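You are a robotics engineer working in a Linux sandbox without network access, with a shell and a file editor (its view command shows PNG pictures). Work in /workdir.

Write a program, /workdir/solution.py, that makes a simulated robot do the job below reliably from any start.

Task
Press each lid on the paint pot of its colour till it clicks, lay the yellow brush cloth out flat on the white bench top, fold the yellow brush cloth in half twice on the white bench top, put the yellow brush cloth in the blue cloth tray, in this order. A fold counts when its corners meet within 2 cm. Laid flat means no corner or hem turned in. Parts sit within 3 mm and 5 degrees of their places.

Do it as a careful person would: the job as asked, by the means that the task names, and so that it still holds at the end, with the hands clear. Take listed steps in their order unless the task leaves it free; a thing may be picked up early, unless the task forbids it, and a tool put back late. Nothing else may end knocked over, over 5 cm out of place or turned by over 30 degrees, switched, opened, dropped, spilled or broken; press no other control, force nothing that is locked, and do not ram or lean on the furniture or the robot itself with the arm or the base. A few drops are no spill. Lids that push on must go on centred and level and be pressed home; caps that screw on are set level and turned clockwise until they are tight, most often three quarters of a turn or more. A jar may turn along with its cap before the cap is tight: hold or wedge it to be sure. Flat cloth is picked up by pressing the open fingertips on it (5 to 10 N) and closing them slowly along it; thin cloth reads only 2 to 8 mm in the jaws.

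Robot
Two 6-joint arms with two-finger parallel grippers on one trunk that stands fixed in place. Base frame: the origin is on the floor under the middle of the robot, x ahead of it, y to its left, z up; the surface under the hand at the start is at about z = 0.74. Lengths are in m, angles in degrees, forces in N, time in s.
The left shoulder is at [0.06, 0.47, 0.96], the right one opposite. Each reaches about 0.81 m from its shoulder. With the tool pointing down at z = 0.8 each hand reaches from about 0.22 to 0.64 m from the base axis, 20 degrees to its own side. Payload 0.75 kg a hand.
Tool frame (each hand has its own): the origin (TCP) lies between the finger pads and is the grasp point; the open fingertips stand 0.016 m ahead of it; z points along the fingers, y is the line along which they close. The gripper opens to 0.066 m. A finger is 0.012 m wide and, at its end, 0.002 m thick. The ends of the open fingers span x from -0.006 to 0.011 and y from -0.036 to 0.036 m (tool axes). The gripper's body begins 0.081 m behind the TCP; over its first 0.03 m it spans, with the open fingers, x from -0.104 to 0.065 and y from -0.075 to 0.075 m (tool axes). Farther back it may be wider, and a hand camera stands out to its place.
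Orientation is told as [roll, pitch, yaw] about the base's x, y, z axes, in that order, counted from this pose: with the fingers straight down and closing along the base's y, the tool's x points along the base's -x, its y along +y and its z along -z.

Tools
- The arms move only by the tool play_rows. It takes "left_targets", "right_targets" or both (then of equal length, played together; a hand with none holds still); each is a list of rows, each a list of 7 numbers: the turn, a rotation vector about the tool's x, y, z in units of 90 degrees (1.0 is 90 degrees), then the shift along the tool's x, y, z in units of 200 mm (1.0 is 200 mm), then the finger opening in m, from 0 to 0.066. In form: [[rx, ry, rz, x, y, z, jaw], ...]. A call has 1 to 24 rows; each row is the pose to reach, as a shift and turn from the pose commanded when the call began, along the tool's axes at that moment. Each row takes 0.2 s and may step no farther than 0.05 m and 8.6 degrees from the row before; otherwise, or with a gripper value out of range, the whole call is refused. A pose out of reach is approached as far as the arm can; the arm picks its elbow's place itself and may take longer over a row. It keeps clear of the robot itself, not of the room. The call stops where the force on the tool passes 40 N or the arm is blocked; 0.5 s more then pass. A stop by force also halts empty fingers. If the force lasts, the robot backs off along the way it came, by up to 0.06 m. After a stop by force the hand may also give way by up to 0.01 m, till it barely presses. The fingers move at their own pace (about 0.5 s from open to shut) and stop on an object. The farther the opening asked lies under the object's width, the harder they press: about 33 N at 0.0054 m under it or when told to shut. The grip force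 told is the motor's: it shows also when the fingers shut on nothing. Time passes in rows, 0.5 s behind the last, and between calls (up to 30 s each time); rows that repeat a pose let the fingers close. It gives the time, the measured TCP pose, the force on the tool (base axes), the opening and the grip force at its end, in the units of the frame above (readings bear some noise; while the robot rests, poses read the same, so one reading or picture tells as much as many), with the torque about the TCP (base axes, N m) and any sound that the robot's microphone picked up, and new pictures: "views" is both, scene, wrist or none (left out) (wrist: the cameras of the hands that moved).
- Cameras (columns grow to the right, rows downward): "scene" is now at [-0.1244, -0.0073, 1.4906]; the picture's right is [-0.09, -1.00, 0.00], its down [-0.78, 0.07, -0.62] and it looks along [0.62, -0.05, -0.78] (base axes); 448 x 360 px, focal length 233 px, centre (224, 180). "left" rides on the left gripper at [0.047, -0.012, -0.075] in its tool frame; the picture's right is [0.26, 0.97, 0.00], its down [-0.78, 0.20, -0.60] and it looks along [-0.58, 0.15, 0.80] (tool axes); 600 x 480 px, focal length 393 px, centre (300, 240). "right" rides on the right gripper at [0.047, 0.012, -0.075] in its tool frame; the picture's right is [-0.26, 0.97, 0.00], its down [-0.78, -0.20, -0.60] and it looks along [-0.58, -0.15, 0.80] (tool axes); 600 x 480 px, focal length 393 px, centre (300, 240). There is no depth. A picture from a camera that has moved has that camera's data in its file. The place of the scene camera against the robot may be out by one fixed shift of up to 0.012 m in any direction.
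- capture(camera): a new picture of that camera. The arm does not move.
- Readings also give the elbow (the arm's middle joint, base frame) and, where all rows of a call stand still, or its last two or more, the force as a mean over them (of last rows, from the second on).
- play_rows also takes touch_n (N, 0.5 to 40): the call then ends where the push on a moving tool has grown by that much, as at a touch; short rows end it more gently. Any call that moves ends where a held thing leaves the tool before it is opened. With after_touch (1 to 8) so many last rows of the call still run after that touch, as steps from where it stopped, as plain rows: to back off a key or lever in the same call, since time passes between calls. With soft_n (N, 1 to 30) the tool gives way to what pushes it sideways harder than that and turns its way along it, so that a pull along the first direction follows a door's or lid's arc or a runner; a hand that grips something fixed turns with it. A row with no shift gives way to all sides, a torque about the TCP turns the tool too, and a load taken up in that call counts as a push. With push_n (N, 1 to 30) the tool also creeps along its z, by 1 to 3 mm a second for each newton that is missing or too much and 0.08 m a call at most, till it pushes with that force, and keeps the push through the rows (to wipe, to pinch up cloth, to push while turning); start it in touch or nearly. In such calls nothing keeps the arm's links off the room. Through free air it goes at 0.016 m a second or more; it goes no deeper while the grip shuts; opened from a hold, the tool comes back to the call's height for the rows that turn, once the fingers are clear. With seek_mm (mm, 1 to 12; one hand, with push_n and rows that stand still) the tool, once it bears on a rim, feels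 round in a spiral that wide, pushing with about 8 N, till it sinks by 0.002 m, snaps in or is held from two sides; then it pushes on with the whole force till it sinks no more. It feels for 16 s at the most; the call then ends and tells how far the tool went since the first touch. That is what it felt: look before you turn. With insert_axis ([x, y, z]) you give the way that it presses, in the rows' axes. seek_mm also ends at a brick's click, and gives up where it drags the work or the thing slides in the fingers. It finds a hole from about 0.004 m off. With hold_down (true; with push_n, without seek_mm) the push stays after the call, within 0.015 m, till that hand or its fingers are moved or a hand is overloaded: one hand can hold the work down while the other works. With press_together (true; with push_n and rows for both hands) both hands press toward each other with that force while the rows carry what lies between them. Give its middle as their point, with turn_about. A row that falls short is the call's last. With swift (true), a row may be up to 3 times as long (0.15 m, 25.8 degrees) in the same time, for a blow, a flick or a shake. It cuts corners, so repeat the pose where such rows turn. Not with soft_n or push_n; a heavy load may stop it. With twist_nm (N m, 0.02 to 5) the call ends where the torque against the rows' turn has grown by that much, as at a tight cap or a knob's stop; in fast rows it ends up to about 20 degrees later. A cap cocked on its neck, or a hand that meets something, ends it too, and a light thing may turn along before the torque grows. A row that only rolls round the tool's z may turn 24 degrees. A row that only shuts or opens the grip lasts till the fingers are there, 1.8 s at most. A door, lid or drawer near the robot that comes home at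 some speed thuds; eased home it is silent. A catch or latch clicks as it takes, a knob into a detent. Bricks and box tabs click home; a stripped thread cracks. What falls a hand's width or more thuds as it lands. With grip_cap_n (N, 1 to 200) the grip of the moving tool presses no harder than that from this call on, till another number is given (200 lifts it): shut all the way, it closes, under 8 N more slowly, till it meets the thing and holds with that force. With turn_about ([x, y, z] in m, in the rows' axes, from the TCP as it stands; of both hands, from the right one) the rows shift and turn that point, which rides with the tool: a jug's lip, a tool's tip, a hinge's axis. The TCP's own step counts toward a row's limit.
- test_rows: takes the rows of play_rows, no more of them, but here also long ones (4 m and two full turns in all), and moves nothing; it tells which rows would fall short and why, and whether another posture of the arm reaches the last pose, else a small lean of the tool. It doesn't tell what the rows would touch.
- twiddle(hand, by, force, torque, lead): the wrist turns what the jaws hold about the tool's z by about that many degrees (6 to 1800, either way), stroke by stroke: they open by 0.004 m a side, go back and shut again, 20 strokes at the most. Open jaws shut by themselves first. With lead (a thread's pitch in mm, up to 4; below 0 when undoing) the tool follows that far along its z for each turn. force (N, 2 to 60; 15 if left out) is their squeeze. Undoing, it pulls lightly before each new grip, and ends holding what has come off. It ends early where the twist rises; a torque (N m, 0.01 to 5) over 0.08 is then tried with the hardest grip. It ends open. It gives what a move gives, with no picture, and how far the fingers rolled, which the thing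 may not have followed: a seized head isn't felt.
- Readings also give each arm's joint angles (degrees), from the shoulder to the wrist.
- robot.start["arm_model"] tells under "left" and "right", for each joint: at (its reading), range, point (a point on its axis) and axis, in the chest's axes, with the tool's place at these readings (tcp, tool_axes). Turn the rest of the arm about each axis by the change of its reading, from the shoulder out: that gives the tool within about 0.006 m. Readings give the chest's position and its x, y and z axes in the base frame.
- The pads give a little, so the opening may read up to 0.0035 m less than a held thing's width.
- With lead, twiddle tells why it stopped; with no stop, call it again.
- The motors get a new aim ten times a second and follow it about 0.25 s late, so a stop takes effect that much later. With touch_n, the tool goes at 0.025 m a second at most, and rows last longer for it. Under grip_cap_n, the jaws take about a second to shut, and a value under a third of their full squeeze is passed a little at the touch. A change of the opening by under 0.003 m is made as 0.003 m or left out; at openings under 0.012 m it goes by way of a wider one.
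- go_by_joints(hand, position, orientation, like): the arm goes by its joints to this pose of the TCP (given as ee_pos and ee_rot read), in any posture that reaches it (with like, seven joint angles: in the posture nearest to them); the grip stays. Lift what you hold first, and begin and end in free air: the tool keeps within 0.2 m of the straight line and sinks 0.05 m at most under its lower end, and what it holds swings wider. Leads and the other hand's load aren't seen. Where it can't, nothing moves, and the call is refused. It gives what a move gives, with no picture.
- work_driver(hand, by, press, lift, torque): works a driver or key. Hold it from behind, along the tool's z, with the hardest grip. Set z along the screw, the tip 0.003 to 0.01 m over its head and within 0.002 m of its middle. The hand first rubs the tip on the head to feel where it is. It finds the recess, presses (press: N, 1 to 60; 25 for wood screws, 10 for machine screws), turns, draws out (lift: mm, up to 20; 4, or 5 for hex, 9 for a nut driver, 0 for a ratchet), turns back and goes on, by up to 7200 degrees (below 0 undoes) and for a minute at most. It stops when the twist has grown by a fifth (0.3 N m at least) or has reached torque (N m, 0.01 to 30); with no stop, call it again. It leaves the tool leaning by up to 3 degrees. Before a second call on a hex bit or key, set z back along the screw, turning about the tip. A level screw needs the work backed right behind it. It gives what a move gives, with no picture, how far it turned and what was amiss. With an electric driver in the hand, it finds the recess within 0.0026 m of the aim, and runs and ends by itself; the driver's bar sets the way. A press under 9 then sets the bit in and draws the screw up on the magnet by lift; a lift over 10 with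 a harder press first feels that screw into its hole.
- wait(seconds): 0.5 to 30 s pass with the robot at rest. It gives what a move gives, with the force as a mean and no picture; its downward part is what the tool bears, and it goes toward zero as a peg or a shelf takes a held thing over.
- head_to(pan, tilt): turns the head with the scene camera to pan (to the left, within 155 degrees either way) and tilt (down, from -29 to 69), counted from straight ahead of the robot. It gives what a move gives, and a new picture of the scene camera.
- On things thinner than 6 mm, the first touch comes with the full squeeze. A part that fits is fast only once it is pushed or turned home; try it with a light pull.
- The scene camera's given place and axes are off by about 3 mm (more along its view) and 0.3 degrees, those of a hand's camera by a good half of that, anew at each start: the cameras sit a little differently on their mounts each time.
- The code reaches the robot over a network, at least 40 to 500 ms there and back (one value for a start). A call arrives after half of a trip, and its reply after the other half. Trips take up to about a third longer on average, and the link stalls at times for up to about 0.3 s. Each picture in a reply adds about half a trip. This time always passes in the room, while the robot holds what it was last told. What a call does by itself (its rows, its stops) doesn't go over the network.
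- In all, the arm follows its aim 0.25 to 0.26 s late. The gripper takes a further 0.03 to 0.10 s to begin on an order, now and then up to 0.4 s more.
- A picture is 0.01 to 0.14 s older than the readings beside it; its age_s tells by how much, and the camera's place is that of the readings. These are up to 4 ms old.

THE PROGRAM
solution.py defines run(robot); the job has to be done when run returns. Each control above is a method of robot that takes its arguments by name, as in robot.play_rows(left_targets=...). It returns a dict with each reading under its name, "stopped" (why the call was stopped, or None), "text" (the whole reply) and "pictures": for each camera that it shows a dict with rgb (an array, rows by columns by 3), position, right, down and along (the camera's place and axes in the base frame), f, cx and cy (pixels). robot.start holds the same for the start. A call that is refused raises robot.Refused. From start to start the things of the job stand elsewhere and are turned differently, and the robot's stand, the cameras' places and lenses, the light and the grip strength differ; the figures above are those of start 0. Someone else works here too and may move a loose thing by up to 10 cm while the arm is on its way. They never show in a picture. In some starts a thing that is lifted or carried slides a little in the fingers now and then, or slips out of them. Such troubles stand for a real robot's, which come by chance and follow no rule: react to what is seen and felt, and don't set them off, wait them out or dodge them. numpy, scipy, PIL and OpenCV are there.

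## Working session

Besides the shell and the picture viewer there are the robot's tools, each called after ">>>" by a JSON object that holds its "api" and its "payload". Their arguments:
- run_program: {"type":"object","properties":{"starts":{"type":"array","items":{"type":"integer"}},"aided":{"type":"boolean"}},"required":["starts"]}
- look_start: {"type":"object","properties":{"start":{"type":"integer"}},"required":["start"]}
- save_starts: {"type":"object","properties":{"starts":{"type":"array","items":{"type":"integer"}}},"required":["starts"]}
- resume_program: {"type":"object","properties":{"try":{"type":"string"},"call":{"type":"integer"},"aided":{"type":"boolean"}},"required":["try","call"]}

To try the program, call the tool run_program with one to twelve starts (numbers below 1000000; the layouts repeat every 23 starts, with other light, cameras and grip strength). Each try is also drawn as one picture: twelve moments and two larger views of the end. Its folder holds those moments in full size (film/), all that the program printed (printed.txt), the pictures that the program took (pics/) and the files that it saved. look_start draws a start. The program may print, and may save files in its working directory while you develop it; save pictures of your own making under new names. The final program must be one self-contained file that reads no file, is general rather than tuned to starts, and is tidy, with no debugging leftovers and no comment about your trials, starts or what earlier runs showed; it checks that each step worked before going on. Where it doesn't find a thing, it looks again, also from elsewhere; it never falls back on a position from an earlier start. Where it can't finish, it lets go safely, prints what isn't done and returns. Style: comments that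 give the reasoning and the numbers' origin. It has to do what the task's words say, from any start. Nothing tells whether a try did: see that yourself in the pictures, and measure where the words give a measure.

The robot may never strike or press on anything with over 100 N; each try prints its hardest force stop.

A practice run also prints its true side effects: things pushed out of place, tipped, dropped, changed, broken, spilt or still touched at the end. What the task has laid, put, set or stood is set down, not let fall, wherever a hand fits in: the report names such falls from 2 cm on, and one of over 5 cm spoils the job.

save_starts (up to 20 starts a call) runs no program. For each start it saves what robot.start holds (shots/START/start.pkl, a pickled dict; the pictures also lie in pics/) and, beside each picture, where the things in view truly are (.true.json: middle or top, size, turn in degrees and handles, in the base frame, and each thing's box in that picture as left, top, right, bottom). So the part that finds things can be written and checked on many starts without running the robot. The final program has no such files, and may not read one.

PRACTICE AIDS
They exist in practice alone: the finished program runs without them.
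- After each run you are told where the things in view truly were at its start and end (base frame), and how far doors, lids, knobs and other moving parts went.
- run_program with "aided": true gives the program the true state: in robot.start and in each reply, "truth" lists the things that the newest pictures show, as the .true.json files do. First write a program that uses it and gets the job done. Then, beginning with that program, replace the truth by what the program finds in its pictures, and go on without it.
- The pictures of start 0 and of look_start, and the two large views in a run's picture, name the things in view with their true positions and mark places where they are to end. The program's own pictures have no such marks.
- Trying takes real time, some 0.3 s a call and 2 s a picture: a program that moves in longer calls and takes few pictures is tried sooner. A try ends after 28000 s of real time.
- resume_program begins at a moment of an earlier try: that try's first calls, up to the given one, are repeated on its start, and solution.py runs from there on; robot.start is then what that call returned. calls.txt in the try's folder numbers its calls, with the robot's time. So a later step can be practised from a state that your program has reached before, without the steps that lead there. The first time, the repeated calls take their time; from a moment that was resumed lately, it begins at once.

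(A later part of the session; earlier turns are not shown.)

```bash
cd /workdir; cat src/40_lids.py src/50_see.py
```

```text
# ---------------------------------------------------------------- the lids

OVER_POTS = 0.825    # fingertips this high clear the pots and the crumpled cloth
GRIP_DEPTH = 0.0075  # the fingertips reach this far down a lid's 11 mm side


def upright_to(axis):
    """The shortest rotation that takes the vertical to `axis`."""
    across = np.cross(UP, axis)
    return turn(unit(across) * np.arcsin(min(norm(across), 1.0)))


def look_aslant(rig, arm, target, yaws, height=OVER_POTS):
    """A picture of `target` from 40 degrees off the vertical, where a lean shows well;
    looking along the first of `yaws` that the arm can."""
    for yaw in yaws:
        position, axes = target + 0.07 * UP - 0.09 * heading(yaw), tool_axes(yaw)
        if arm.can(position, axes):
            rig.travel(arm, position, axes, height, OPEN)
            return [rig.look(arm)]
    return []


def measure_lid(rig, arm, colour, guess):
    """The lid near `guess`, from two sides; None if it isn't there."""
    out = arm.outward(guess.top)
    pictures = look_aslant(rig, arm, guess.top, out + np.array([10, 40, 70, 100]))
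    pictures += look_aslant(rig, arm, guess.top, out - np.array([60, 40, 90, 20]))
    lid = find_round(guess, pictures) if pictures else guess
    return lid if pictures and lid.score > GOOD_FIT and lid.may_be(colour, pictures) else None


def placing_hold(arm, pot, others):
    """The yaw for setting a lid on this pot, with the fingers clear of its neighbours, and how
    the hand has to lean from the lid's axis (about the closing line) to reach that far."""
    out = arm.outward(pot.top)
    for lean in range(0, 41, 5):
        for yaw in sorted(out + np.arange(-100, 101, 10), key=lambda yaw: -finger_room(pot, yaw, others, 0.06)):
            hold = turn(np.radians(lean) * heading(-90))
            axes = upright_to(pot.axis) @ turn(np.radians(yaw) * UP) @ hold @ FINGERS_DOWN
            # The pot is looked at from 10 cm back, with the lid in hand.
            if all(arm.can(pot.top + up * UP - back * heading(yaw), axes) for back, up in ((-0.008, 0), (0.1, 0.04))):
                return yaw, hold
    raise Setback("a pot is out of reach")


def finger_room(thing, yaw, others, enough):
    """How far the open fingers round `thing` stay from the middles of the others."""
    fingers = thing.top + np.outer([-0.045, -0.03, 0.03, 0.045], heading(yaw + 90))
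    return min([enough] + [norm((fingers - other.top)[:, :2]).min() for other in others
                           if norm((other.top - thing.top)[:2]) > 0.02])


def pick_lid(rig, arm, lid, hold, near_yaw, others):
    """Grip the lid, as square to its own axis as the arm can, and lift it a little.
    Returns the lid's axis in the tool's axes, or None if it isn't held."""
    choices = sorted(near_yaw + np.arange(-90, 91, 10),
                     key=lambda yaw: abs(yaw - near_yaw) * 1e-5 - finger_room(lid, yaw, others, 0.04))
    for share, yaw in itertools.product((1, 0.5, 0), choices):
        axis = unit(UP + share * (lid.axis - UP))
        axes = upright_to(axis) @ turn(np.radians(yaw) * UP) @ hold @ FINGERS_DOWN
        if arm.can(lid.top - GRIP_DEPTH * axis, axes):
            break
    else:
        raise Setback("a lid is out of reach")
    rig.travel(arm, lid.top + 0.03 * axis, axes, OVER_POTS, OPEN)
    # A last look from right above: it may have been moved meanwhile.
    picture = rig.look(arm)
    lid = fit_round(centre_round(lid, [picture], 0.004), [picture], [0.004, 0.004, 0.0005, 0.02, 0.02])
    if lid.score < GOOD_FIT:
        return None
    rig.go(arm, lid.top + 0.006 * axis, jaw=0.06, speed=0.08)
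    rig.settle(arm)
    rig.go(arm, lid.top - GRIP_DEPTH * axis, speed=0.04)
    # Closing 10 mm under its width gives the full squeeze.
    rig.move({arm: [Way(jaw=0.048), Way(jaw=0.035)]}, speed=0.05)
    if holds_lid(arm):
        rig.shift(arm, 0.015 * axis, speed=0.05)
    if not holds_lid(arm):
        return let_go(rig, arm)
    return unit(axes.T @ lid.axis * [1, 0, 1])   # the pads square it to the closing line


def holds_lid(arm):
    return arm.jaw < 0.04 and abs(arm.width - 2 * LID[0]) < 0.003


def let_go(rig, arm):
    rig.move({arm: [Way(jaw=0.05), Way(jaw=0.06), Way(arm.aimed[0] - 0.02 * arm.aimed[1][:, 2])]}, speed=0.05)


def lid_in_hand(picture, gripped):
    """The held lid's top and axis, in the tool's axes from the fingertips; None if it doesn't show."""
    axis = picture.tool @ gripped
    guess = Round(LID, picture.tip + GRIP_DEPTH * axis, axis)
    lid = fit_round(centre_round(guess, [picture], 0.005), [picture], [0.004, 0.004, 0.003, 0.1, 0.1])
    if lid.score < GOOD_FIT + 0.05:
        lid = max(lid, find_round(guess, [picture]), key=lambda fit: fit.score)
    return (picture.tool.T @ (lid.top - picture.tip), picture.tool.T @ lid.axis) if lid.score > GOOD_FIT - 0.1 else None


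def set_lid(rig, arm, colour, pot, yaw, hold, gripped):
    """Carry the held lid to its pot and leave it there. Returns the pot as measured, or None
    if the lid was lost or the pot wasn't where it had been."""
    axes = upright_to(pot.axis) @ turn(np.radians(yaw) * UP) @ hold @ FINGERS_DOWN
    pictures = []
    # From these places the camera sees the whole pot past the lid.
    for back, up in ((0.1, 0.04), (0.08, 0.022)):
        rig.travel(arm, pot.top + up * UP - back * heading(yaw), axes, pot.top[2] + 0.022, speed=0.1)
        if not holds_lid(arm):
            return None
        pictures.append(rig.look(arm))
    pot = find_round(pot, pictures)
    if pot.score < GOOD_FIT or not pot.may_be(colour, pictures):
        return None
    # Aim, then look at the lid again just over the rim: it may have slid in the fingers.
    for gap in (0.008, 0.002):
        held = lid_in_hand(pictures[-1], gripped)
        if held is None or not holds_lid(arm):
            return None
        top, axis = held
        across = np.cross(axes @ axis, pot.axis)
        axes = turn(unit(across) * np.arcsin(norm(across))) @ axes
        seat = pot.top - axes @ top
        rig.go(arm, seat + (LID_HEIGHT + gap) * pot.axis, axes, speed=0.08)
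        if gap > 0.005:
            pictures.append(rig.look(arm))
    rig.settle(arm, within=0.0005)
    # Stop 2 mm short of where it rests, so that it can't snap unheard between two calls.
    rig.go(arm, seat + (LID_SINK + 0.003) * pot.axis, speed=0.015)
    let_go(rig, arm)
    return pot


def press_lid(rig, arm, lid, yaw, force):
    """Press on the middle of the lid with the nearly shut fingertips, straight down, so that
    the strip doesn't slide. It is all one call, for only then is the snap reported."""
    rig.travel(arm, lid.top + 0.012 * UP, tool_axes(yaw), lid.top[2] + 0.02, 0.014, speed=0.1)
    rig.settle(arm)
    rig.go(arm, lid.top, speed=0.03)
    rig.move({arm: [Way(push=-force * UP), Way(), Way(), Way(push=-force / 2 * UP)]})
    rig.move({arm: [Way(push=0 * UP), Way(lid.top + 0.02 * UP)]}, speed=0.04)


def lid_on_pot(rig, arm, pot, yaw):
    """The lid that lies on this pot, or None."""
    pictures = look_aslant(rig, arm, pot.top, yaw + np.array([0, 20, -20, 40, -40]))
    lid = find_round(Round(LID, pot.top + (LID_SINK + 0.003) * pot.axis, pot.axis), pictures, 0.008)
    return lid if lid.score > GOOD_FIT else None


def close_pot(rig, arm, colour, lid, pot, others):
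    """One attempt. Returns whether the lid is home, and else the lid if it is known where it lies."""
    yaw, hold = placing_hold(arm, pot, others)
    lid = measure_lid(rig, arm, colour, lid)
    gripped = lid and pick_lid(rig, arm, lid, hold, yaw, others)
    if gripped is None:
        return False, None
    home = arm.aimed
    rig.heard = ""
    pot = set_lid(rig, arm, colour, pot, yaw, hold, gripped)
    if pot is None:
        if holds_lid(arm):   # put it back before looking round
            rig.travel(arm, *home, RIM_LEVEL + 0.022, speed=0.1)
            rig.shift(arm, 0.0145 * home[1][:, 2], speed=0.03)
        let_go(rig, arm)
        return False, None
    # Such lids take about 15 N; the soft arm loses some 5 N as the lid sinks.
    for force in (28, 34, None):
        if "snap" in rig.heard:
            return True, None
        lid = lid_on_pot(rig, arm, pot, yaw)
        if lid is None or norm(np.cross(lid.top - pot.top, pot.axis)) > 0.009:
            return False, lid
        if force:
            press_lid(rig, arm, lid, yaw, force)
    # No snap was heard. If it lies level and low after two such presses, it is home all the same.
    low = (lid.top - pot.top) @ pot.axis < LID_SINK + 0.0015
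    return bool(low and lid.axis @ pot.axis > np.cos(np.radians(5))), lid


def close_pots(rig):
    arm = rig.left
    lids, pots = survey(rig, arm)
    for colour in COLOURS:
        for attempt in range(6):
            if colour in lids and colour in pots:
                done, lid = close_pot(rig, arm, colour, lids[colour], pots[colour], [*lids.values(), *pots.values()])
                if done:
                    del lids[colour]
                    break
                if lid is not None:
                    lids[colour] = lid
                    continue
            lids, found = survey(rig, arm, (0.0, -0.06, 0.04)[attempt % 3])
            pots.update(found)
        else:
            raise Setback(f"the {colour} lid isn't on its pot")
    park(rig, arm)


# ---------------------------------------------------------------- seeing the cloth and the room for it

PLAN = Grid(0.16, 0.86, -0.8, 0.6, 0.002)
CLOTH_LEVEL = BENCH_Z + 0.002
CAMERA = np.array([0.047, 0.0, -0.075 - TIP])   # a hand camera from the fingertips, in tool axes


def yellowness(colours):
    """0.5 to 0.6 on the cloth, 0.3 on its sheen, 0.1 to 0.27 on wood, 0 on the bench."""
    return (colours[..., :2].min(-1) - colours[..., 2]) / (colours.max(-1) + 0.03)


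def blueness(colours):
    return (colours[..., 2] - colours[..., 0]) / (colours.max(-1) + 0.08)


def largest(mask):
    labels, count = ndimage.label(mask)
    return labels == 1 + np.bincount(labels.ravel())[1:].argmax() if count else mask


def cloth_pixels(picture):
    """Where a picture shows cloth, and where the black robot hides what is behind.
    Red's lead over blue is 0.3 to 0.75 of it on the cloth, and about 0.2 on wood. Green lies
    0.66 to 1 of the way from blue to red on the cloth, 0.6 on wood and 0.5 on cork."""
    red, green, blue = blur(picture.tinted(), 1.0).transpose(2, 0, 1)
    hue = (green - blue) / np.maximum(red - blue, 0.01)
    cloth = (red - blue > 0.28 * (red + 0.05)) & (hue > 0.63) & (hue < 1.2) & (picture.hidden() < 0.5)
    cloth = shrink(grow(shrink(cloth, 1), 3), 2)
    dark = np.maximum(np.maximum(red, green), blue) < 0.2
    return cloth, (picture.hidden() > 0.5) | (grow(shrink(dark, 3), 6) & ~cloth)


def cloth_plan(pictures, level=CLOTH_LEVEL):
    """On the plan: where all the pictures that see a place show cloth, and what they see."""
    cloth, seen = np.ones(PLAN.shape, bool), np.zeros(PLAN.shape, bool)
    for picture in pictures:
        yellow, hidden = cloth_pixels(picture)
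        shows = picture.from_above(~hidden, PLAN, level) > 0.99
        cloth &= ~shows | (picture.from_above(yellow, PLAN, level) > 0.5)
        seen |= shows
    return cloth & seen, seen


def spots(mask):
    return PLAN.points(np.argwhere(mask)[:, ::-1])


def tip_of(points, direction):
    """The end of these points in a direction, and the way from there into the cloth."""
    reach = points @ direction
    tip = points[reach > reach.max() - 0.002].mean(0)
    return tip, unit(points[norm(points - tip) < 0.05].mean(0) - tip)


def vote(pictures, test, level, skip_cloth=True):
    """On the plan at this level, the share of the pictures in which test(colours) holds."""
    yes, seen = 0.0, 0.0
    for picture in pictures:
        cloth, hidden = cloth_pixels(picture)
        shows = picture.from_above(~hidden & ~grow(cloth, 4), PLAN, level) > 0.99
        shows &= unit(PLAN.everywhere(level) - picture.position)[..., 2] < -0.45
        yes = yes + shows * picture.from_above(test(blur(picture.balanced(), 1.0)), PLAN, level)
        seen = seen + shows
    return yes / np.maximum(seen, 1)


def box_round(mask):
    """Corners (x, y, z) of the smallest rectangle round the largest patch; None if that is small."""
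    patch = largest(grow(shrink(mask, 4), 4))
    if patch.sum() * PLAN.step ** 2 < 0.005:
        return None
    return PLAN.points(cv2.boxPoints(cv2.minAreaRect(np.argwhere(patch)[:, ::-1].astype(np.float32))))


def filled(corners):
    cells = np.round(PLAN.cells(corners)).astype(np.int32)
    return cv2.fillPoly(np.zeros(PLAN.shape, np.uint8), [cells], 1) > 0
```

```bash
cd /workdir; cat src/55_hold.py src/60_unfold.py
```

```text
# ---------------------------------------------------------------- handling cloth

LONG, SHORT = 0.415, 0.294   # the cloth's sides
OVER_ALL = 0.83             # fingertips at this height clear the pots and the heaped cloth
AHEAD, LEFT = heading(0), heading(90)


def facing(arm, point, lean=0.0, aside=0.0):
    """Tool axes with fingers and camera turned outward, toward `point`."""
    way = arm.outward(point) + aside
    return tool_axes(way, lean, way)


def side_on(arm, inward):
    """Closing along x, so that the jaws lie in the plane of a cloth that hangs between the hands,
    with the fingers leaning toward the other hand."""
    return tool_axes(-90 * arm.sign, inward, -90 * arm.sign)


def on_bench(point, axes):
    """Fingertip position at which the lowest edge of the leaning fingertips touches `point`."""
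    edge = np.interp(-axes[2, 0], [-0.1, 0.1], [-0.006, 0.011])
    return at_height(point, BENCH_Z + 0.001) - edge * axes[:, 0]


def grips(arm, point, yaws, leans=(0, 5, 10, -10, 15, -15, 20, -20, 25, 30, 35, 40, 45)):
    """The poses for pinching at `point`, the most upright first. The hand leans only about
    its closing line, so that both fingertips touch."""
    for lean, yaw in itertools.product(leans, yaws):
        axes = tool_axes(yaw, lean, yaw)
        if arm.can(on_bench(point, axes), axes):
            yield on_bench(point, axes), axes


def first(poses):
    for pose in poses:
        return pose
    raise Setback("the cloth is out of reach")


def grip_along(arm, point, closing, **options):
    """The pose that closes along this direction at `point`, with the camera looking outward."""
    outward = arm.outward(point)
    yaw = outward + wrap(bearing(closing) + 90 - outward, 180)
    return first(pose for off in (0, 6, -6, 12, -12, 20, -20) for pose in grips(arm, point, [yaw + off], **options))


def holding(arm):
    """Shut on nothing the jaws read 0; one layer reads 0.3 mm or more."""
    return arm.jaw == 0 and arm.width > 0.00015


def still_held(*arms):
    if not all(map(holding, arms)):
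        raise Setback("the cloth isn't in the fingers")


def hover(rig, holds, jaw):
    """Bring the fingertips just over the poses {arm: (position, axes)}."""
    rig.move({arm: [Way(at_height(arm.aimed[0], max(arm.aimed[0][2], OVER_ALL))),
                    Way(at_height(position, OVER_ALL), axes, jaw), Way(position + 0.02 * UP)]
              for arm, (position, axes) in holds.items()})
    rig.settle(*holds)


SHUT = dict(step=0.006, ramp=2.0)


def shut(rig, ends, force):
    starts = {arm: arm.aimed[0] for arm in ends}
    shares = np.linspace(0, 1, int(round(OPEN / SHUT["step"])) + 1)[1:]
    rig.move({arm: [Way(starts[arm] + share * (ends[arm] - starts[arm]), jaw=OPEN * (1 - share),
                        push=-(force + SHUT["ramp"] * share) * UP) for share in shares] for arm in ends})


def pinch(rig, holds, slides=None, force=7.0):
    """Press the open fingertips on the cloth and shut them slowly. This cloth is too stiff to buckle
    over less than about 5 cm, so the jaws open fully. Meanwhile a hand may slide by half the opening,
    so that one finger stands still and the cloth behind it stays as it lies."""
    hover(rig, holds, OPEN)
    rig.move({arm: [Way(position), Way(push=-force * UP)] for arm, (position, _) in holds.items()}, speed=0.04)
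    ends = {arm: position + (slides[arm] * OPEN / 2 if slides else 0) for arm, (position, _) in holds.items()}
    shut(rig, ends, force)
    rig.move({arm: [Way(push=0 * UP), Way(ends[arm] + 0.015 * UP)] for arm in holds}, speed=0.05)


def stroke(arm, choices):
    """The first of these strokes (from, to) that a hand can make, as fingertip positions and axes."""
    return first((position, axes, on_bench(end, axes)) for start, end in choices
                 for position, axes in grips(arm, start, arm.outward((start + end) / 2) + np.array([0, 30, -30, 60, -60]))
                 if arm.can(on_bench(end, axes), axes))


def drag(rig, strokes, force=5.0):
    """Slide the cloth under shut fingertips, which grip it better than the bench does."""
    hover(rig, {arm: (start, axes) for arm, (start, axes, _) in strokes.items()}, 0.004)
    rig.move({arm: [Way(start), Way(push=-force * UP), Way(end), Way(push=0 * UP), Way(end + 0.02 * UP)]
              for arm, (start, _, end) in strokes.items()}, speed=0.06)


def abreast(rig, apart, inward=15.0):
    """A stance: for each hand its place from the middle between them, and its axes."""
    return {arm: (arm.sign * apart / 2 * LEFT, side_on(arm, inward)) for arm in rig.arms}


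def turned(stance, rotation):
    return {arm: (rotation @ offset, rotation @ axes) for arm, (offset, axes) in stance.items()}


def lead(rig, *stations, **options):
    """Lead the hands through stations of (middle, stance)."""
    rig.move({arm: [Way(np.array(middle) + stance[arm][0], stance[arm][1]) for middle, stance in stations]
              for arm in stations[0][1]}, **options)


def lay(rig, stance, start, end, length, level=BENCH_Z):
    """Lower a cloth that hangs by `length`, so that it lands at `start` and trails behind the hands.
    Their path bulges (a superellipse of power 1.4), which draws the part that has landed taut."""
    start, end = at_height(start, level), at_height(end, level)
    path = [(start + (end - start) * max(1 - share ** 1.4, 0) ** (1 / 1.4) + share * length * UP, stance)
            for share in (1 + 0.03 / length, 1, 0.95, 0.85, 0.7, 0.5, 0.3, 0.16)]
    lead(rig, path[0])
    rig.wait(1)
    still_held(*stance)
    lead(rig, *path[1:], speed=0.12)


def lift_off(rig, *arms, jaw=0.03):
    """Open, and draw the fingers back along their own length."""
    rig.move({arm: [Way(jaw=jaw), Way(arm.aimed[0] - 0.05 * arm.aimed[1][:, 2])] for arm in arms}, speed=0.1)
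    rig.move({arm: [Way(at_height(arm.aimed[0], max(arm.aimed[0][2], 0.88)), jaw=OPEN)] for arm in arms})


# ---------------------------------------------------------------- from a heap to the corners of a short side

TAIL_LEVEL = 0.89                      # a level hand at this height clears the pots
HANG = np.array([0.45, -0.03, 1.37])   # both hands reach under this, and the cloth hangs free


def pick_up(rig, outline):
    """Pinch the cloth where it is widest. Returns the arm that holds it."""
    point = outline.points[outline.depth[outline.mask].argmax()]
    arm = rig.left if point[1] > 0.05 else rig.right
    park(rig, rig.other(arm))
    pinch(rig, {arm: first(grips(arm, point, arm.outward(point) + np.array([0, 30, -30, 60, -60])))})
    still_held(arm)
    return arm


def lowest_ray(picture):
    """The ray to the lowest point of the hanging cloth, or None if that is hidden."""
    pixels = np.argwhere(largest(cloth_pixels(picture)[0]))[:, ::-1]
    if len(pixels) < 300:
        return None
    rays = unit(picture.rays(pixels))
    lowest = rays[:, 2] < rays[:, 2].min() + 0.004
    u, v = pixels[lowest].mean(0).round().astype(int)
    if grow(np.pad(picture.hidden(), 1, constant_values=1), 5)[v + 1, u + 1]:
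        return None
    return unit(rays[lowest].mean(0))


def tail_view(arm, tail, aside):
    """The pose from which the camera, under the fingers, is level with `tail`."""
    aside *= -arm.sign
    return tail - 0.19 * heading(arm.outward(tail) + aside), facing(arm, tail, 68, aside)


def sight_tail(rig, arm):
    """The line from this hand's camera to the cloth's lowest point, if that shows."""
    picture = rig.look(arm)
    ray = lowest_ray(picture)
    return [] if ray is None else [(picture.position, ray)]


def meeting_point(lines, top):
    """Where the lines of sight meet; if they don't tell, straight under `top`."""
    if not lines:
        raise Setback("the hanging cloth isn't seen")
    across = [np.eye(3) - np.outer(ray, ray) for _, ray in lines] + [0.002 * np.diag([1, 1, 0])]
    through = [origin for origin, _ in lines] + [top]
    return np.linalg.solve(sum(across), sum(a @ p for a, p in zip(across, through)))


def hang(rig, arm, height, twist=0.0):
    position = at_height(HANG, height)
    rig.go(arm, position, facing(arm, position, 0, twist), speed=0.2)


def take_tail(rig, holder, deeper, twist):
    """With the other hand, grip the lowest point of the cloth that hangs from `holder`.
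    Returns how far that is from the holder's fingertips."""
    arm = rig.other(holder)
    tail = meeting_point(sight_tail(rig, arm), holder.position)
    hang(rig, holder, min(HANG[2], holder.position[2] + TAIL_LEVEL - tail[2]), twist)
    tail[2] = TAIL_LEVEL
    lines = []
    for aside in (28, 0):
        rig.go(arm, *tail_view(arm, tail, aside))
        lines += sight_tail(rig, arm)
    tail = meeting_point(lines, holder.position)
    length = norm(tail - holder.position)
    if tail[2] < TAIL_LEVEL - 0.035:
        raise Setback("the cloth hangs too low")
    # Fingers that come from the side push the cloth away, so it is lowered in between them.
    way = heading(arm.outward(tail))
    under = tail - 0.022 * UP + 0.028 * way
    rig.move({arm: [Way(under - 0.12 * way, facing(arm, tail, 80), OPEN), Way(under)]})
    rig.shift(holder, -(0.044 + deeper) * UP, speed=0.1)
    rig.go(arm, jaw=0.0)
    return length


def hold_diagonal(rig, holder, lane):
    """From a hold anywhere on the cloth to two opposite corners: the lowest point of a hanging
    cloth is a corner, and the lowest under a corner is the opposite one. Returns their distance."""
    rig.rise(holder, 1.0)
    hang(rig, holder, HANG[2] - 0.1)
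    misses = 0
    for _ in range(10):
        still_held(holder)
        arm = rig.other(holder)
        view = tail_view(arm, at_height(HANG, TAIL_LEVEL + 0.025), 0)
        if misses:
            rig.go(arm, *view, OPEN)
        else:   # the wrist has to bend the other way, which it can only by its joints
            rig.swing(arm, *view)
            rig.wait()
        # A tip that has escaped the fingers once is offered to them turned, and deeper.
        length = take_tail(rig, holder, 0.008 * min(misses, 3), holder.sign * (0, 55, -45, 25)[misses % 4])
        if not holding(arm):
            misses += 1
            rig.go(arm, arm.aimed[0] - 0.1 * heading(arm.outward(HANG)), jaw=OPEN)
            rig.shift(holder, 0.05 * UP)
            continue
        # Side by side and up. Cloth that falls on the pots snags there, so it is let go of high up.
        places = {hand: np.array([HANG[0], lane + hand.sign * 0.105, 1.03]) for hand in rig.arms}
        rig.move({arm: [Way(places[arm])], holder: [Way(places[holder] + 0.1 * UP, facing(holder, places[holder]))]}, 0.2)
        rig.swing(arm, places[arm] + 0.12 * UP, facing(arm, places[arm], 20))
        if length > LONG + 0.015:
            return length
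        rig.move({hand: [Way(places[hand] + 0.3 * UP, facing(hand, places[hand]))] for hand in rig.arms}, 0.2)
        rig.go(holder, jaw=OPEN)
        rig.move({holder: [Way([0.36, 0.3 * holder.sign, 1.2], tool_axes())], arm: [Way(HANG, facing(arm, HANG))]})
        park(rig, holder)
        holder, misses = arm, 0
    raise Setback("no two opposite corners were found")


def shake(rig, middle, apart, give):
    slack, taut = (middle, abreast(rig, apart - give, 25)), (middle, abreast(rig, apart, 25))
    lead(rig, taut)
    lead(rig, slack, taut, slack, taut, speed=0.7, swift=True)


def flap_grip(arm, tip, inward):
    """The pose that closes along a corner's diagonal, the outer finger on its very tip."""
    point = tip + (OPEN / 2 + 0.004) * inward
    outward = arm.outward(point)
    yaw = outward + wrap(bearing(inward) + 90 - outward, 180)
    return first(grips(arm, point, yaw + np.array([0, 15, -15, 30, -30])))


def hold_short_side(rig, length, lane):
    """From the diagonal to the two ends of a short side. The other two corners hang from the
    stretched diagonal as flaps; each shares a short side with the hand that is nearer to it."""
    shake(rig, [0.4, lane, 1.06], length + 0.02, 0.2)
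    taut = abreast(rig, length + 0.01)
    lead(rig, ([0.28, lane, 1.01], taut), ([0.52, lane, 0.84], taut))
    still_held(*rig.arms)
    tip, inward = tip_of(spots(largest(cloth_plan([rig.look()])[0])), -AHEAD)
    arm = max(rig.arms, key=lambda arm: norm(arm.position - tip))
    keeper = rig.other(arm)
    # The corner that is let go of goes away from the flap, so as not to fall on it.
    rig.shift(arm, 0.06 * AHEAD - 0.06 * arm.sign * LEFT - 0.02 * UP)
    lift_off(rig, arm, jaw=OPEN)
    rig.go(keeper, axes=side_on(keeper, 35))
    for _ in range(3):
        position, axes = flap_grip(arm, tip, inward)
        rig.travel(arm, position - 0.15 * axes[:, 2] + 0.05 * axes[:, 0], axes, OVER_ALL, OPEN)
        points = spots(cloth_plan([rig.look(arm)])[0])
        points = points[norm(points - tip) < 0.08]
        if len(points) < 100:
            raise Setback("a corner isn't where it was")
        tip, inward = tip_of(points, -inward)
        pinch(rig, {arm: flap_grip(arm, tip, inward)})
        if holding(arm):
            break
    still_held(*rig.arms)
```

```bash
cd /workdir; cat src/70_flat.py src/80_fold.py; cat dev/proxy.py dev/trace.py dev/xc.py dev/xd.py dev/x17.py
```

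```text
# ---------------------------------------------------------------- laying the cloth flat

BENCH_EDGE = 0.21
NEAR_EDGE = 0.24   # where the cloth's near edge is laid


class Corner:
    """A corner of the outline, from lines fitted to the two edges that meet in it."""

    def __init__(self, outline, outward):
        self.tip = tip_of(outline.points, outward)[0] + 0.002 * outward
        away = outline.border - self.tip
        near = (norm(away) > 0.012) & (norm(away) < 0.06)
        normals, offsets, self.rough = [], [], 0.0
        for side in (1, -1):
            points = outline.border[near & (side * np.cross(outward, away)[:, 2] > 0), :2]
            if len(points) < 8:
                self.angle, self.cut, self.clean = 0.0, 1.0, False
                return
            normal = np.linalg.svd(points - points.mean(0))[2][1]
            normals.append(normal * np.sign(normal @ outward[:2]))
            offsets.append((points @ normals[-1]).mean() + PLAN.step / 2)
            self.rough = max(self.rough, (points @ normal).std())
        self.angle = 180 - np.degrees(np.arccos(normals[0] @ normals[1]))
        self.point = at_height(np.linalg.lstsq(normals, offsets, rcond=0.1)[0], BENCH_Z)
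        self.cut = norm(self.point - self.tip)
        self.clean = abs(self.angle - 90) < 14 and self.rough < 0.002 and self.cut < 0.009


class Outline:
    """The cloth as it lies, from above."""

    def __init__(self, mask):
        self.mask = ndimage.binary_fill_holes(largest(mask))
        self.points = spots(self.mask)
        if len(self.points) < 500:
            raise Setback("the cloth isn't seen")
        self.depth = ndimage.distance_transform_edt(self.mask) * PLAN.step
        self.border = spots(self.mask & (self.depth < 1.2 * PLAN.step))
        self.area = len(self.points) * PLAN.step ** 2
        box = cv2.boxPoints(cv2.minAreaRect(self.points[:, :2].astype(np.float32)))
        self.yaw = wrap(bearing(box[1] - box[0]), 90)
        self.ahead, self.across = heading(self.yaw), heading(self.yaw + 90)
        self.size = np.array([np.ptp(self.points @ way) for way in (self.ahead, self.across)]) + PLAN.step
        # Keys are (end, side): near -1 or far 1, right -1 or left 1.
        self.corners = {(end, side): Corner(self, unit(end * self.ahead + side * self.across))
                        for end in (-1, 1) for side in (1, -1)}

    def corner(self, end, side):
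        corner = self.corners[end, side]
        return corner.point if corner.clean else corner.tip

    def clean_end(self, end):
        """Whether the near or far end is a whole short side with both its corners."""
        length = norm(self.corner(end, 1) - self.corner(end, -1))
        return self.corners[end, 1].clean and self.corners[end, -1].clean and abs(length - SHORT) < 0.025

    def is_flat(self):
        return self.clean_end(1) and self.clean_end(-1) and self.area > 0.95 * LONG * SHORT


def look_at_cloth(rig, lane):
    """Each hand's fingers hide a part that the other sees; the scene camera fills in the rest."""
    rig.move({arm: [Way(at_height(arm.aimed[0], max(arm.aimed[0][2], 0.9)), jaw=OPEN)] for arm in rig.arms})
    for arm in rig.arms:
        rig.swing(arm, [0.38, lane + arm.sign * 0.3, 1.04], side_on(arm, -10))
    rig.wait()
    mask, seen = cloth_plan([rig.look(arm) for arm in rig.arms])
    return Outline(mask | (cloth_plan([rig.look()])[0] & ~seen))


def lay_out(rig, lane, apart):
    """Lay the hanging cloth from far to near, and let go of it at the bench's edge."""
    stance = abreast(rig, apart)
    lay(rig, stance, [0.675, lane], [0.27, lane], LONG - 0.05)
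    lead(rig, ([0.225, lane, BENCH_Z + 0.02], turned(stance, turn(np.radians(28) * LEFT))), speed=0.08)
    still_held(*rig.arms)
    lift_off(rig, *rig.arms, jaw=OPEN)


def shake_out(rig, lane, apart):
    """Lift the held end till the cloth hangs free, and shake down what lies over the held edge."""
    lead(rig, ([0.4, lane, 0.98], abreast(rig, apart - 0.04, 20)), speed=0.2)
    shake(rig, [0.4, lane, 1.2], apart, 0.11)


def take_near_end(rig, outline):
    """Pinch the hem at both near corners, the outer finger just on the cloth. Returns the hands' distance."""
    along = unit(outline.corner(-1, 1) - outline.corner(-1, -1))
    inward = np.cross(along, UP)
    points = {arm: outline.corner(-1, arm.sign) + (OPEN / 2 + 0.003) * inward - arm.sign * 0.014 * along for arm in rig.arms}
    deeper = max(0.0, ROBOT_FRONT + 0.078 - min(point[0] for point in points.values()))
    holds = {arm: grip_along(arm, points[arm] + deeper * inward, inward) for arm in rig.arms}
    pinch(rig, holds)
    still_held(*rig.arms)
    return norm(rig.left.aimed[0] - rig.right.aimed[0])


def across_at(outline, x):
    """For each side, points of the cloth at this x, from its edge to its middle."""
    ys = outline.points[(abs(outline.points[:, 0] - x) < PLAN.step) & (outline.depth[outline.mask] > 0.02), 1]
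    if not len(ys):
        raise Setback("the cloth doesn't reach the bench's edge")
    return {1: np.linspace([x, ys.max(), 0], [x, ys.mean() + 0.06, 0], 4),
            -1: np.linspace([x, ys.min(), 0], [x, ys.mean() - 0.06, 0], 4)}


def hang_over_edge(rig, outline):
    """Slide the near end over the bench's edge, where it hangs out straight. Two thirds of the
    cloth's length stay on top and hold it there. Returns how far it was moved."""
    far = min(outline.corner(1, side)[0] for side in (1, -1))
    total = max(far - (BENCH_EDGE + 2 / 3 * LONG), 0.0)
    count, moved = int(np.ceil(total / 0.1)), 0.0
    for _ in range(count):   # a longer piece would ruck up ahead of the fingers
        step = total / count
        points = across_at(outline, BENCH_EDGE + 0.02 + step + moved)
        drag(rig, {arm: stroke(arm, [(point - moved * AHEAD, point - (moved + step) * AHEAD) for point in points[arm.sign]])
                   for arm in rig.arms})
        moved += step
    return moved


def draw_back(rig, outline, lane, moved):
    """Draw the cloth by its far corners to its place in the lane."""
    tips = {side: outline.corner(1, side) - moved * AHEAD for side in (1, -1)}
    along = unit(tips[1] - tips[-1])
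    half = norm(tips[1] - tips[-1]) / 2 + 0.003
    drag(rig, {arm: stroke(arm, [(tips[arm.sign] + back * np.cross(UP, along) - arm.sign * 0.025 * along,
                                  np.array([NEAR_EDGE + LONG - back, lane + arm.sign * (half - 0.025), 0]))
                                 for back in (0.04, 0.06, 0.08, 0.1)]) for arm in rig.arms})


# ---------------------------------------------------------------- folding
# A pinched corner stays rumpled, and an edge that trails comes out straight. So the hands pinch the
# cloth on the line of the fold, lift it till the halves hang side by side, and lay them down.

FOLD_EDGE = 0.305   # the hands, leaning away from the robot, can let go of a fold at this x


def lift_fold(rig, holds, half):
    """Pinch, and lift straight up. Returns the middle between the hands and their stance."""
    pinch(rig, holds)
    still_held(*holds)
    middle = np.mean([position for position, _ in holds.values()], axis=0)
    stance = {arm: (at_height(position - middle, 0), axes) for arm, (position, axes) in holds.items()}
    middle[2] = BENCH_Z + half + 0.02
    lead(rig, (middle, stance), speed=0.1)
    return middle, stance


def lay_fold(rig, stance, end, trailing, half, level=BENCH_Z, run=0.04):
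    """Lay the halves so that the fold is at `end` and they point along `trailing` from there.
    The fingers tip over that way before they open, so that the fold lies down too."""
    lay(rig, stance, end + (half + run) * trailing, end, half - 0.02, level)
    lead(rig, (at_height(end, level + 0.012), turned(stance, turn(np.radians(15) * np.cross(trailing, UP)))), speed=0.06)
    still_held(*stance)
    lift_off(rig, *stance)


def fold_across(rig, outline, lane):
    """The first fold, which halves the long sides."""
    middles = {arm: (outline.corner(-1, arm.sign) + outline.corner(1, arm.sign)) / 2 for arm in rig.arms}
    line = unit(middles[rig.left] - middles[rig.right])
    holds = {arm: grip_along(arm, middles[arm] - arm.sign * 0.018 * line, np.cross(line, UP)) for arm in rig.arms}
    _, stance = lift_fold(rig, holds, LONG / 2)
    lay_fold(rig, abreast(rig, 2 * norm(stance[rig.left][0]), 5), np.array([FOLD_EDGE, lane, 0]), AHEAD, LONG / 2)


def fold_along(rig, outline, lane):
    """The second fold. The left hand takes the near end of its line and the right hand the far one,
    leaning apart; in the air they turn until they are nearly side by side again."""
    ends = {rig.left: -1, rig.right: 1}
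    middles = {arm: (outline.corner(end, 1) + outline.corner(end, -1)) / 2 for arm, end in ends.items()}
    line = unit(middles[rig.right] - middles[rig.left])
    holds = {arm: first(grips(arm, middles[arm] - end * 0.025 * line, [bearing(line)],
                              (20, 25, 30, 15) if end < 0 else (-10, -5, 0, 5))) for arm, end in ends.items()}
    for arm, (position, axes) in holds.items():
        rig.go(arm, at_height(position, 0.88), axes)
    middle, stance = lift_fold(rig, holds, SHORT / 2)
    stances = [turned(stance, turn(np.radians(angle) * UP)) for angle in np.linspace(0, -75 - bearing(line), 6)[1:]]
    lead(rig, *[(middle, stance) for stance in stances], speed=0.1)
    lay_fold(rig, stances[-1], np.array([FOLD_EDGE + 0.06, lane, 0]), heading(15), SHORT / 2)


def put_in_tray(rig, outline, centre, lengthwise):
    """Take the packet by its last fold and lay it along the tray."""
    arm = rig.right
    edge = (outline.corner(-1, 1) + outline.corner(-1, -1)) / 2
    park(rig, rig.left)
    position, axes = grip_along(arm, edge + (OPEN / 2 - 0.012) * outline.ahead, outline.ahead)
    middle, stance = lift_fold(rig, {arm: (position, axes)}, SHORT / 2 + 0.03)
    stance = {arm: (np.zeros(3), tool_axes(bearing(lengthwise) + 90))}
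    trailing = lengthwise if norm((centre - arm.shoulder)[:2]) > 0.39 else -lengthwise
    lay_fold(rig, stance, centre - 0.075 * trailing, trailing, SHORT / 2, BENCH_Z + 0.004, 0.03)


# ==== development only
import pickle, time, builtins, traceback, os
class Proxy:
    def __init__(s,robot):
        s._r=robot; s.start=robot.start; s.Refused=robot.Refused; s.log=[('start',{},dict(robot.start))]; s.truth={}; s.t0=time.time(); s.n=0; s.states={}
        s._note(robot.start)
    def _note(s,r):
        s.t=r.get('t',getattr(s,'t',0))
        for t in r.get('truth') or []: s.truth[t['name']]=t
    def __getattr__(s,name):
        def call(**kw):
            s.n+=1
            if RIG: s.states[s.n-1]={a.side:(a.aim,a.command,a.jaw,a.push) for a in RIG[0].arms}
            r=getattr(s._r,name)(**kw); s._note(r); d=dict(r)
            if d.get('pictures'): d['pictures']={c:{k:v for k,v in p.items() if k!='rgb'} for c,p in d['pictures'].items()}
            s.log.append((name,kw,d))
            if 'left_ee_pos' in r:
                extra=[x for x in r['text'].split('\n') if not x.startswith(('left','right','t:','chest','head pan','stops so far'))]
                if extra: say('   >>',' | '.join(extra)[:200])
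            return r
        return call
LOG=open('log.txt','w'); PX=None; PICS=[]; NOTES=[]
def fmt(a):
    if isinstance(a,np.ndarray): return np.array2string(a,precision=4,suppress_small=True,max_line_width=200).replace('\n','')
    if isinstance(a,(float,np.floating)): return '%.4g'%a
    if isinstance(a,(list,tuple)): return '['+', '.join(fmt(x) for x in a)+']'
    return str(a)
def say(*a): print('[%d %.0f/%.0f]'%(PX.n,PX.t,time.time()-PX.t0),*map(fmt,a),file=LOG,flush=True)
_look=Rig.look
def _look2(s,arm=None):
    p=_look(s,arm); p.n=PX.n; p.truth={t['name']:t for t in PX.log[-1][2].get('truth') or []}; p.tag=getattr(PX,'__dict__').get('tag',''); PICS.append(p); return p
Rig.look=_look2
def tag(t): PX.tag=t; say('##',t)
def dump():
    if RIG: PX.states[PX.n]={a.side:(a.aim,a.command,a.jaw,a.push) for a in RIG[0].arms}
    out=[]
    for p in PICS:
        d={k:v for k,v in p.__dict__.items() if k in('focal','centre','told','position','axes','joints','width','tip','tool','n','truth','tag')}
        d['png']=cv2.imencode('.png',p.rgb)[1]; d['side']=p.arm.side if p.arm else 'scene'; out.append(d)
    st={k:v for k,v in PX.start.items() if k!='pictures'}
    pickle.dump(dict(pics=out,calls=PX.log[1:],states=PX.states,n0=PX.__dict__.get('n0',0),start=st,notes=NOTES,arms={a.side:(a.error,a.white,a.fingers) for a in RIG[0].arms} if RIG else None),open('log.pkl','wb'))
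RIG=[]
_init=Rig.__init__
def _init2(s,r): _init(s,r); RIG.append(s)
Rig.__init__=_init2
def run(robot):
    global PX
    PX=Proxy(robot)
    try: main(PX)
    except Exception: say(traceback.format_exc()); print(traceback.format_exc().strip().split("\n")[-1][-90:])
    finally: say('end'); dump()

def resumed(robot):
    """Rig for a resumed try; STATES comes from dev/mkstate.py. None when the try begins afresh."""
    if robot.start.get('t',1)==0: return None
    import base64,zlib
    r=robot._r.wait(seconds=.5); S=pickle.loads(zlib.decompress(base64.b85decode(STATES)))
    s=min(S,key=lambda s:abs(s['t']-r['t'])+1000*norm(np.array(s['pos'])-np.r_[r['left_ee_pos'],r['right_ee_pos']]))
    robot.start=s['start']; robot.n=s['n']+1; robot.n0=s['n']+1; rig=Rig(robot); rig.take(r); robot._note(r)
    for a in rig.arms:
        a.error,a.white,a.fingers=s['arms'][a.side]
        if s['state']: a.aim,a.command,a.jaw,a.push=s['state'][a.side]
        else: a.aim=a.q.copy(); rig.swing(a,a.position,a.axes)
    say('resumed',s['run'],s['n']); return rig
def short(r):
    if isinstance(r,Round): return '<%s top %s tilt %.0f s%.2f>'%('lid' if r.shape is LID else 'pot',fmt(r.top),r.tilt,r.score)
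    if isinstance(r,dict): return '{'+' '.join('%s:%s'%(getattr(k,'side',k),short(v)) for k,v in r.items())+'}'
    if isinstance(r,(tuple,list)): return '('+' '.join(short(x) for x in r[:8])+')'
    if isinstance(r,np.ndarray) and r.size>12: return 'arr'
    if isinstance(r,Arm): return r.side
    if isinstance(r,Picture): return 'pic%d'%r.n
    s=fmt(r); return '.' if s.startswith('<') else s
def trace(names,args=False):
    for name in names.split():
        def wrapf(f,name=name):
            def g(*a,**k):
                old=PX.__dict__.get('tag',''); PX.tag=name
                if args: say(name+'<-',short(a[1:]))
                r=f(*a,**k); PX.tag=old; say(name,'->',short(r)); return r
            return g
        globals()[name]=wrapf(globals()[name])
def truth_line(*names):
    try:
        RIG[0].look(); say('TRUTH',*[(n,PX.truth[n]['centre'],PX.truth[n].get('tilt')) for n in names if n in PX.truth])
    except Exception as e: say('no truth',e)
def cloth(): return PX.truth['yellow brush cloth']
def own(): return np.array(cloth()['own_corners'])
def st(t):
    tag(t); RIG[0].look(); c=cloth(); o=own()
    say(t,'own',o,'open',c['lies_open'],'top',c['top_z'],'w',[a.width for a in RIG[0].arms],'d',[norm(o-a.position).round(3) for a in RIG[0].arms])
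trace('take_tail hold_diagonal hold_short_side')
def dists():
    o=own(); return np.array([norm(o[i]-o[j]) for i,j in((0,1),(1,2),(2,3),(3,0),(0,2),(1,3))])
def outl(rig,y,t):
    tag(t); o=look_at_cloth(rig,y); PX.tag=''
    say('OUT',t,'open',cloth()['lies_open'],'area %.3f'%(o.area/LONG/SHORT),'size',(o.size*1000).round(),'yaw %.0f'%o.yaw,'clean',''.join(str(int(c.clean)) for c in o.corners.values()),'d',(dists()*1000).round(),'top',cloth()['top_z']); return o
def peek(rig,t):
    tag(t)
    for a in rig.arms: rig.look(a)
    rig.look(); PX.tag=''
def drop(rig,y):
    try:
        h=[a for a in rig.arms if holding(a)]
        if len(h)==2:
            s=abreast(rig,.2,20); lead(rig,([.45,y,1.0],s),([.5,y,.83],s))
        elif h: rig.go(rig.other(h[0]),jaw=OPEN); park(rig,rig.other(h[0])); rig.rise(h[0],1.0); rig.go(h[0],[.42,y,1.15],facing(h[0],[.42,y,1.0])); rig.go(h[0],[.48,y,.83])
    except Setback as e: say('setback1',e)
    for a in rig.arms:
        try: rig.go(a,jaw=OPEN); park(rig,a)
        except Setback as e: say('setback2',e)
def truth_lane():
    def rect(t):
        c=np.array(t.get('centre',t.get('top'))); return np.array([c+i*heading(t['yaw'])*t['size'][0]/2+j*heading(t['yaw']+90)*t['size'][1]/2 for i in(1,-1) for j in(1,-1)])
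    l=min(rect(PX.truth[n])[:,1].min() for n in('paint pot board','paint pot strip')); r=rect(PX.truth['cloth tray'])[:,1].max()
    return float(np.clip(max((l+r)/2,l-.175),-.085,-.04))
def flatten(rig,y,limit):
    """general loop; returns outline when flat"""
    did='start'; irons=0
    while PX.t<limit:
        try:
            o=outl(rig,y,did); near=o.clean_end(-1); fill=o.area/LONG/SHORT
            far=min(o.corner(1,s)[0] for s in(1,-1))
            if did=='iron' and cloth()['lies_open']>.98 and dists()[4:].min()>.495: return o
            if did in('unfold','relay') and fill>.5 or did=='iron' and not near and fill>.7 and irons<2:
                did='iron'; irons+=1; draw_back(rig,o,y,hang_over_edge(rig,o))
            elif near and fill>.5:
                did='relay'; irons=0; ap=take_near_end(rig,o); shake_out(rig,y,ap); lay_out(rig,y,ap)
            else:
                did='unfold'; irons=0; arm=pick_up(rig,o); L=hold_diagonal(rig,arm,y); hold_short_side(rig,L,y); shake_out(rig,y,.25)
                tag('hanging'); rig.look(); PX.tag=''; say('HANG',(dists()*1000).round(),[a.width*1000 for a in rig.arms]); lay_out(rig,y,.25)
        except Setback as e:
            say('setback',did,e,[x.name for x in traceback.extract_tb(e.__traceback__)][1:4]); did='drop'; drop(rig,y)
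_lift=lift_fold
def lift_fold(rig,holds,half):
    r=_lift(rig,holds,half); peek(rig,'hung'); say('HUNG w',[a.width*1000 for a in holds],'z',own()[:,2]); return r
def trial(rig,holds,closing,name,rng,off=0):
    F=rng.choice([5,8,12]); SHUT['step'],SHUT['ramp']=[(.006,2),(.003,2),(.011,0)][rng.integers(3)]
    rig.look(); o0=own(); t=PX.t; pinch(rig,holds,force=F); w=[a.width*1000 for a in holds]; tag('trial'); rig.look(); PX.tag=''; o1=own()
    mid=np.mean([p for p,_ in holds.values()],axis=0); sg=np.sign((o0-mid)@closing)
    NOTES.append(dict(name=name,F=F,shut=dict(SHUT),off=off,o0=o0,o1=o1,w=w,holds={a.side:h for a,h in holds.items()},pos={a.side:a.position for a in holds},closing=closing))
    say('TRIAL',name,'F',F,SHUT['step'],'off',off,'w',w,'in',(-(o1-o0)@closing*sg*1000).round(),'sg',sg,'%.0fs'%(PX.t-t))
    rig.move({a:[Way(p),Way(push=-6*UP),Way(jaw=OPEN,push=-8*UP),Way(push=0*UP),Way(p+.05*UP)] for a,(p,_) in holds.items()},speed=.05)
    SHUT.update(step=.006,ramp=2)
def tcorners():
    RIG[0].look(); o=own(); m=o.mean(0); return {(1 if p[0]>m[0] else -1,1 if p[1]>m[1] else -1):p for p in o}
def main(robot):
    rig=Rig(robot); quick_calibrate(rig); rig.look(); y=truth_lane(); say('lane',y); tray=dict(PX.truth['cloth tray'])
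    rng=np.random.default_rng(int(abs(rig.robot.start['left_joint angles'][0])*10))
    o=flatten(rig,y,430)
    if o is None: return
    for n in range(7 if PX.t<380 else 0):
        c=tcorners(); m={a:(c[-1,a.sign]+c[1,a.sign])/2 for a in rig.arms}; line=unit(at_height(m[rig.left]-m[rig.right],0)); cl=np.cross(line,UP); off=rng.choice([0,0,.005,.01])
        trial(rig,{a:grip_along(a,m[a]-a.sign*.018*line+off*cl,cl) for a in rig.arms},cl,'one',rng,off)
    o=outl(rig,y,'pre'); draw_back(rig,o,y,0) if o.area<.97*LONG*SHORT else 0
    fold_across(rig,o,y); o=outl(rig,y,'fold1')
    ends={rig.left:-1,rig.right:1}
    for n in range(4):
        m={a:(o.corner(e,1)+o.corner(e,-1))/2 for a,e in ends.items()}; line=unit(m[rig.right]-m[rig.left])
        if n%2:
            holds={a:first(grips(a,m[a]-e*.025*line,[bearing(line)],(20,25,30,15) if e<0 else(-10,-5,0,5))) for a,e in ends.items()}
            for a,(p,ax) in holds.items(): rig.go(a,at_height(p,.88),ax)
        else: holds={rig.right:first(grips(rig.right,(m[rig.left]+m[rig.right])/2+.01*line,[bearing(line)]))}
        trial(rig,holds,np.cross(UP,line),'two%d'%len(holds),rng); o=outl(rig,y,'between')
    m=np.mean([o.corner(*k) for k in o.corners],axis=0); line=unit(o.corner(1,1)+o.corner(1,-1)-o.corner(-1,1)-o.corner(-1,-1)); a=rig.right
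    middle,stance=lift_fold(rig,{a:first(grips(a,m+.005*line,[bearing(line)]))},SHORT/2)
    stance={a:(np.zeros(3),tool_axes(90))}; lead(rig,(middle,stance),speed=.1)
    lay_fold(rig,stance,np.array([.33,y-.03,0]),AHEAD,SHORT/2); o=outl(rig,y,'fold2')
```

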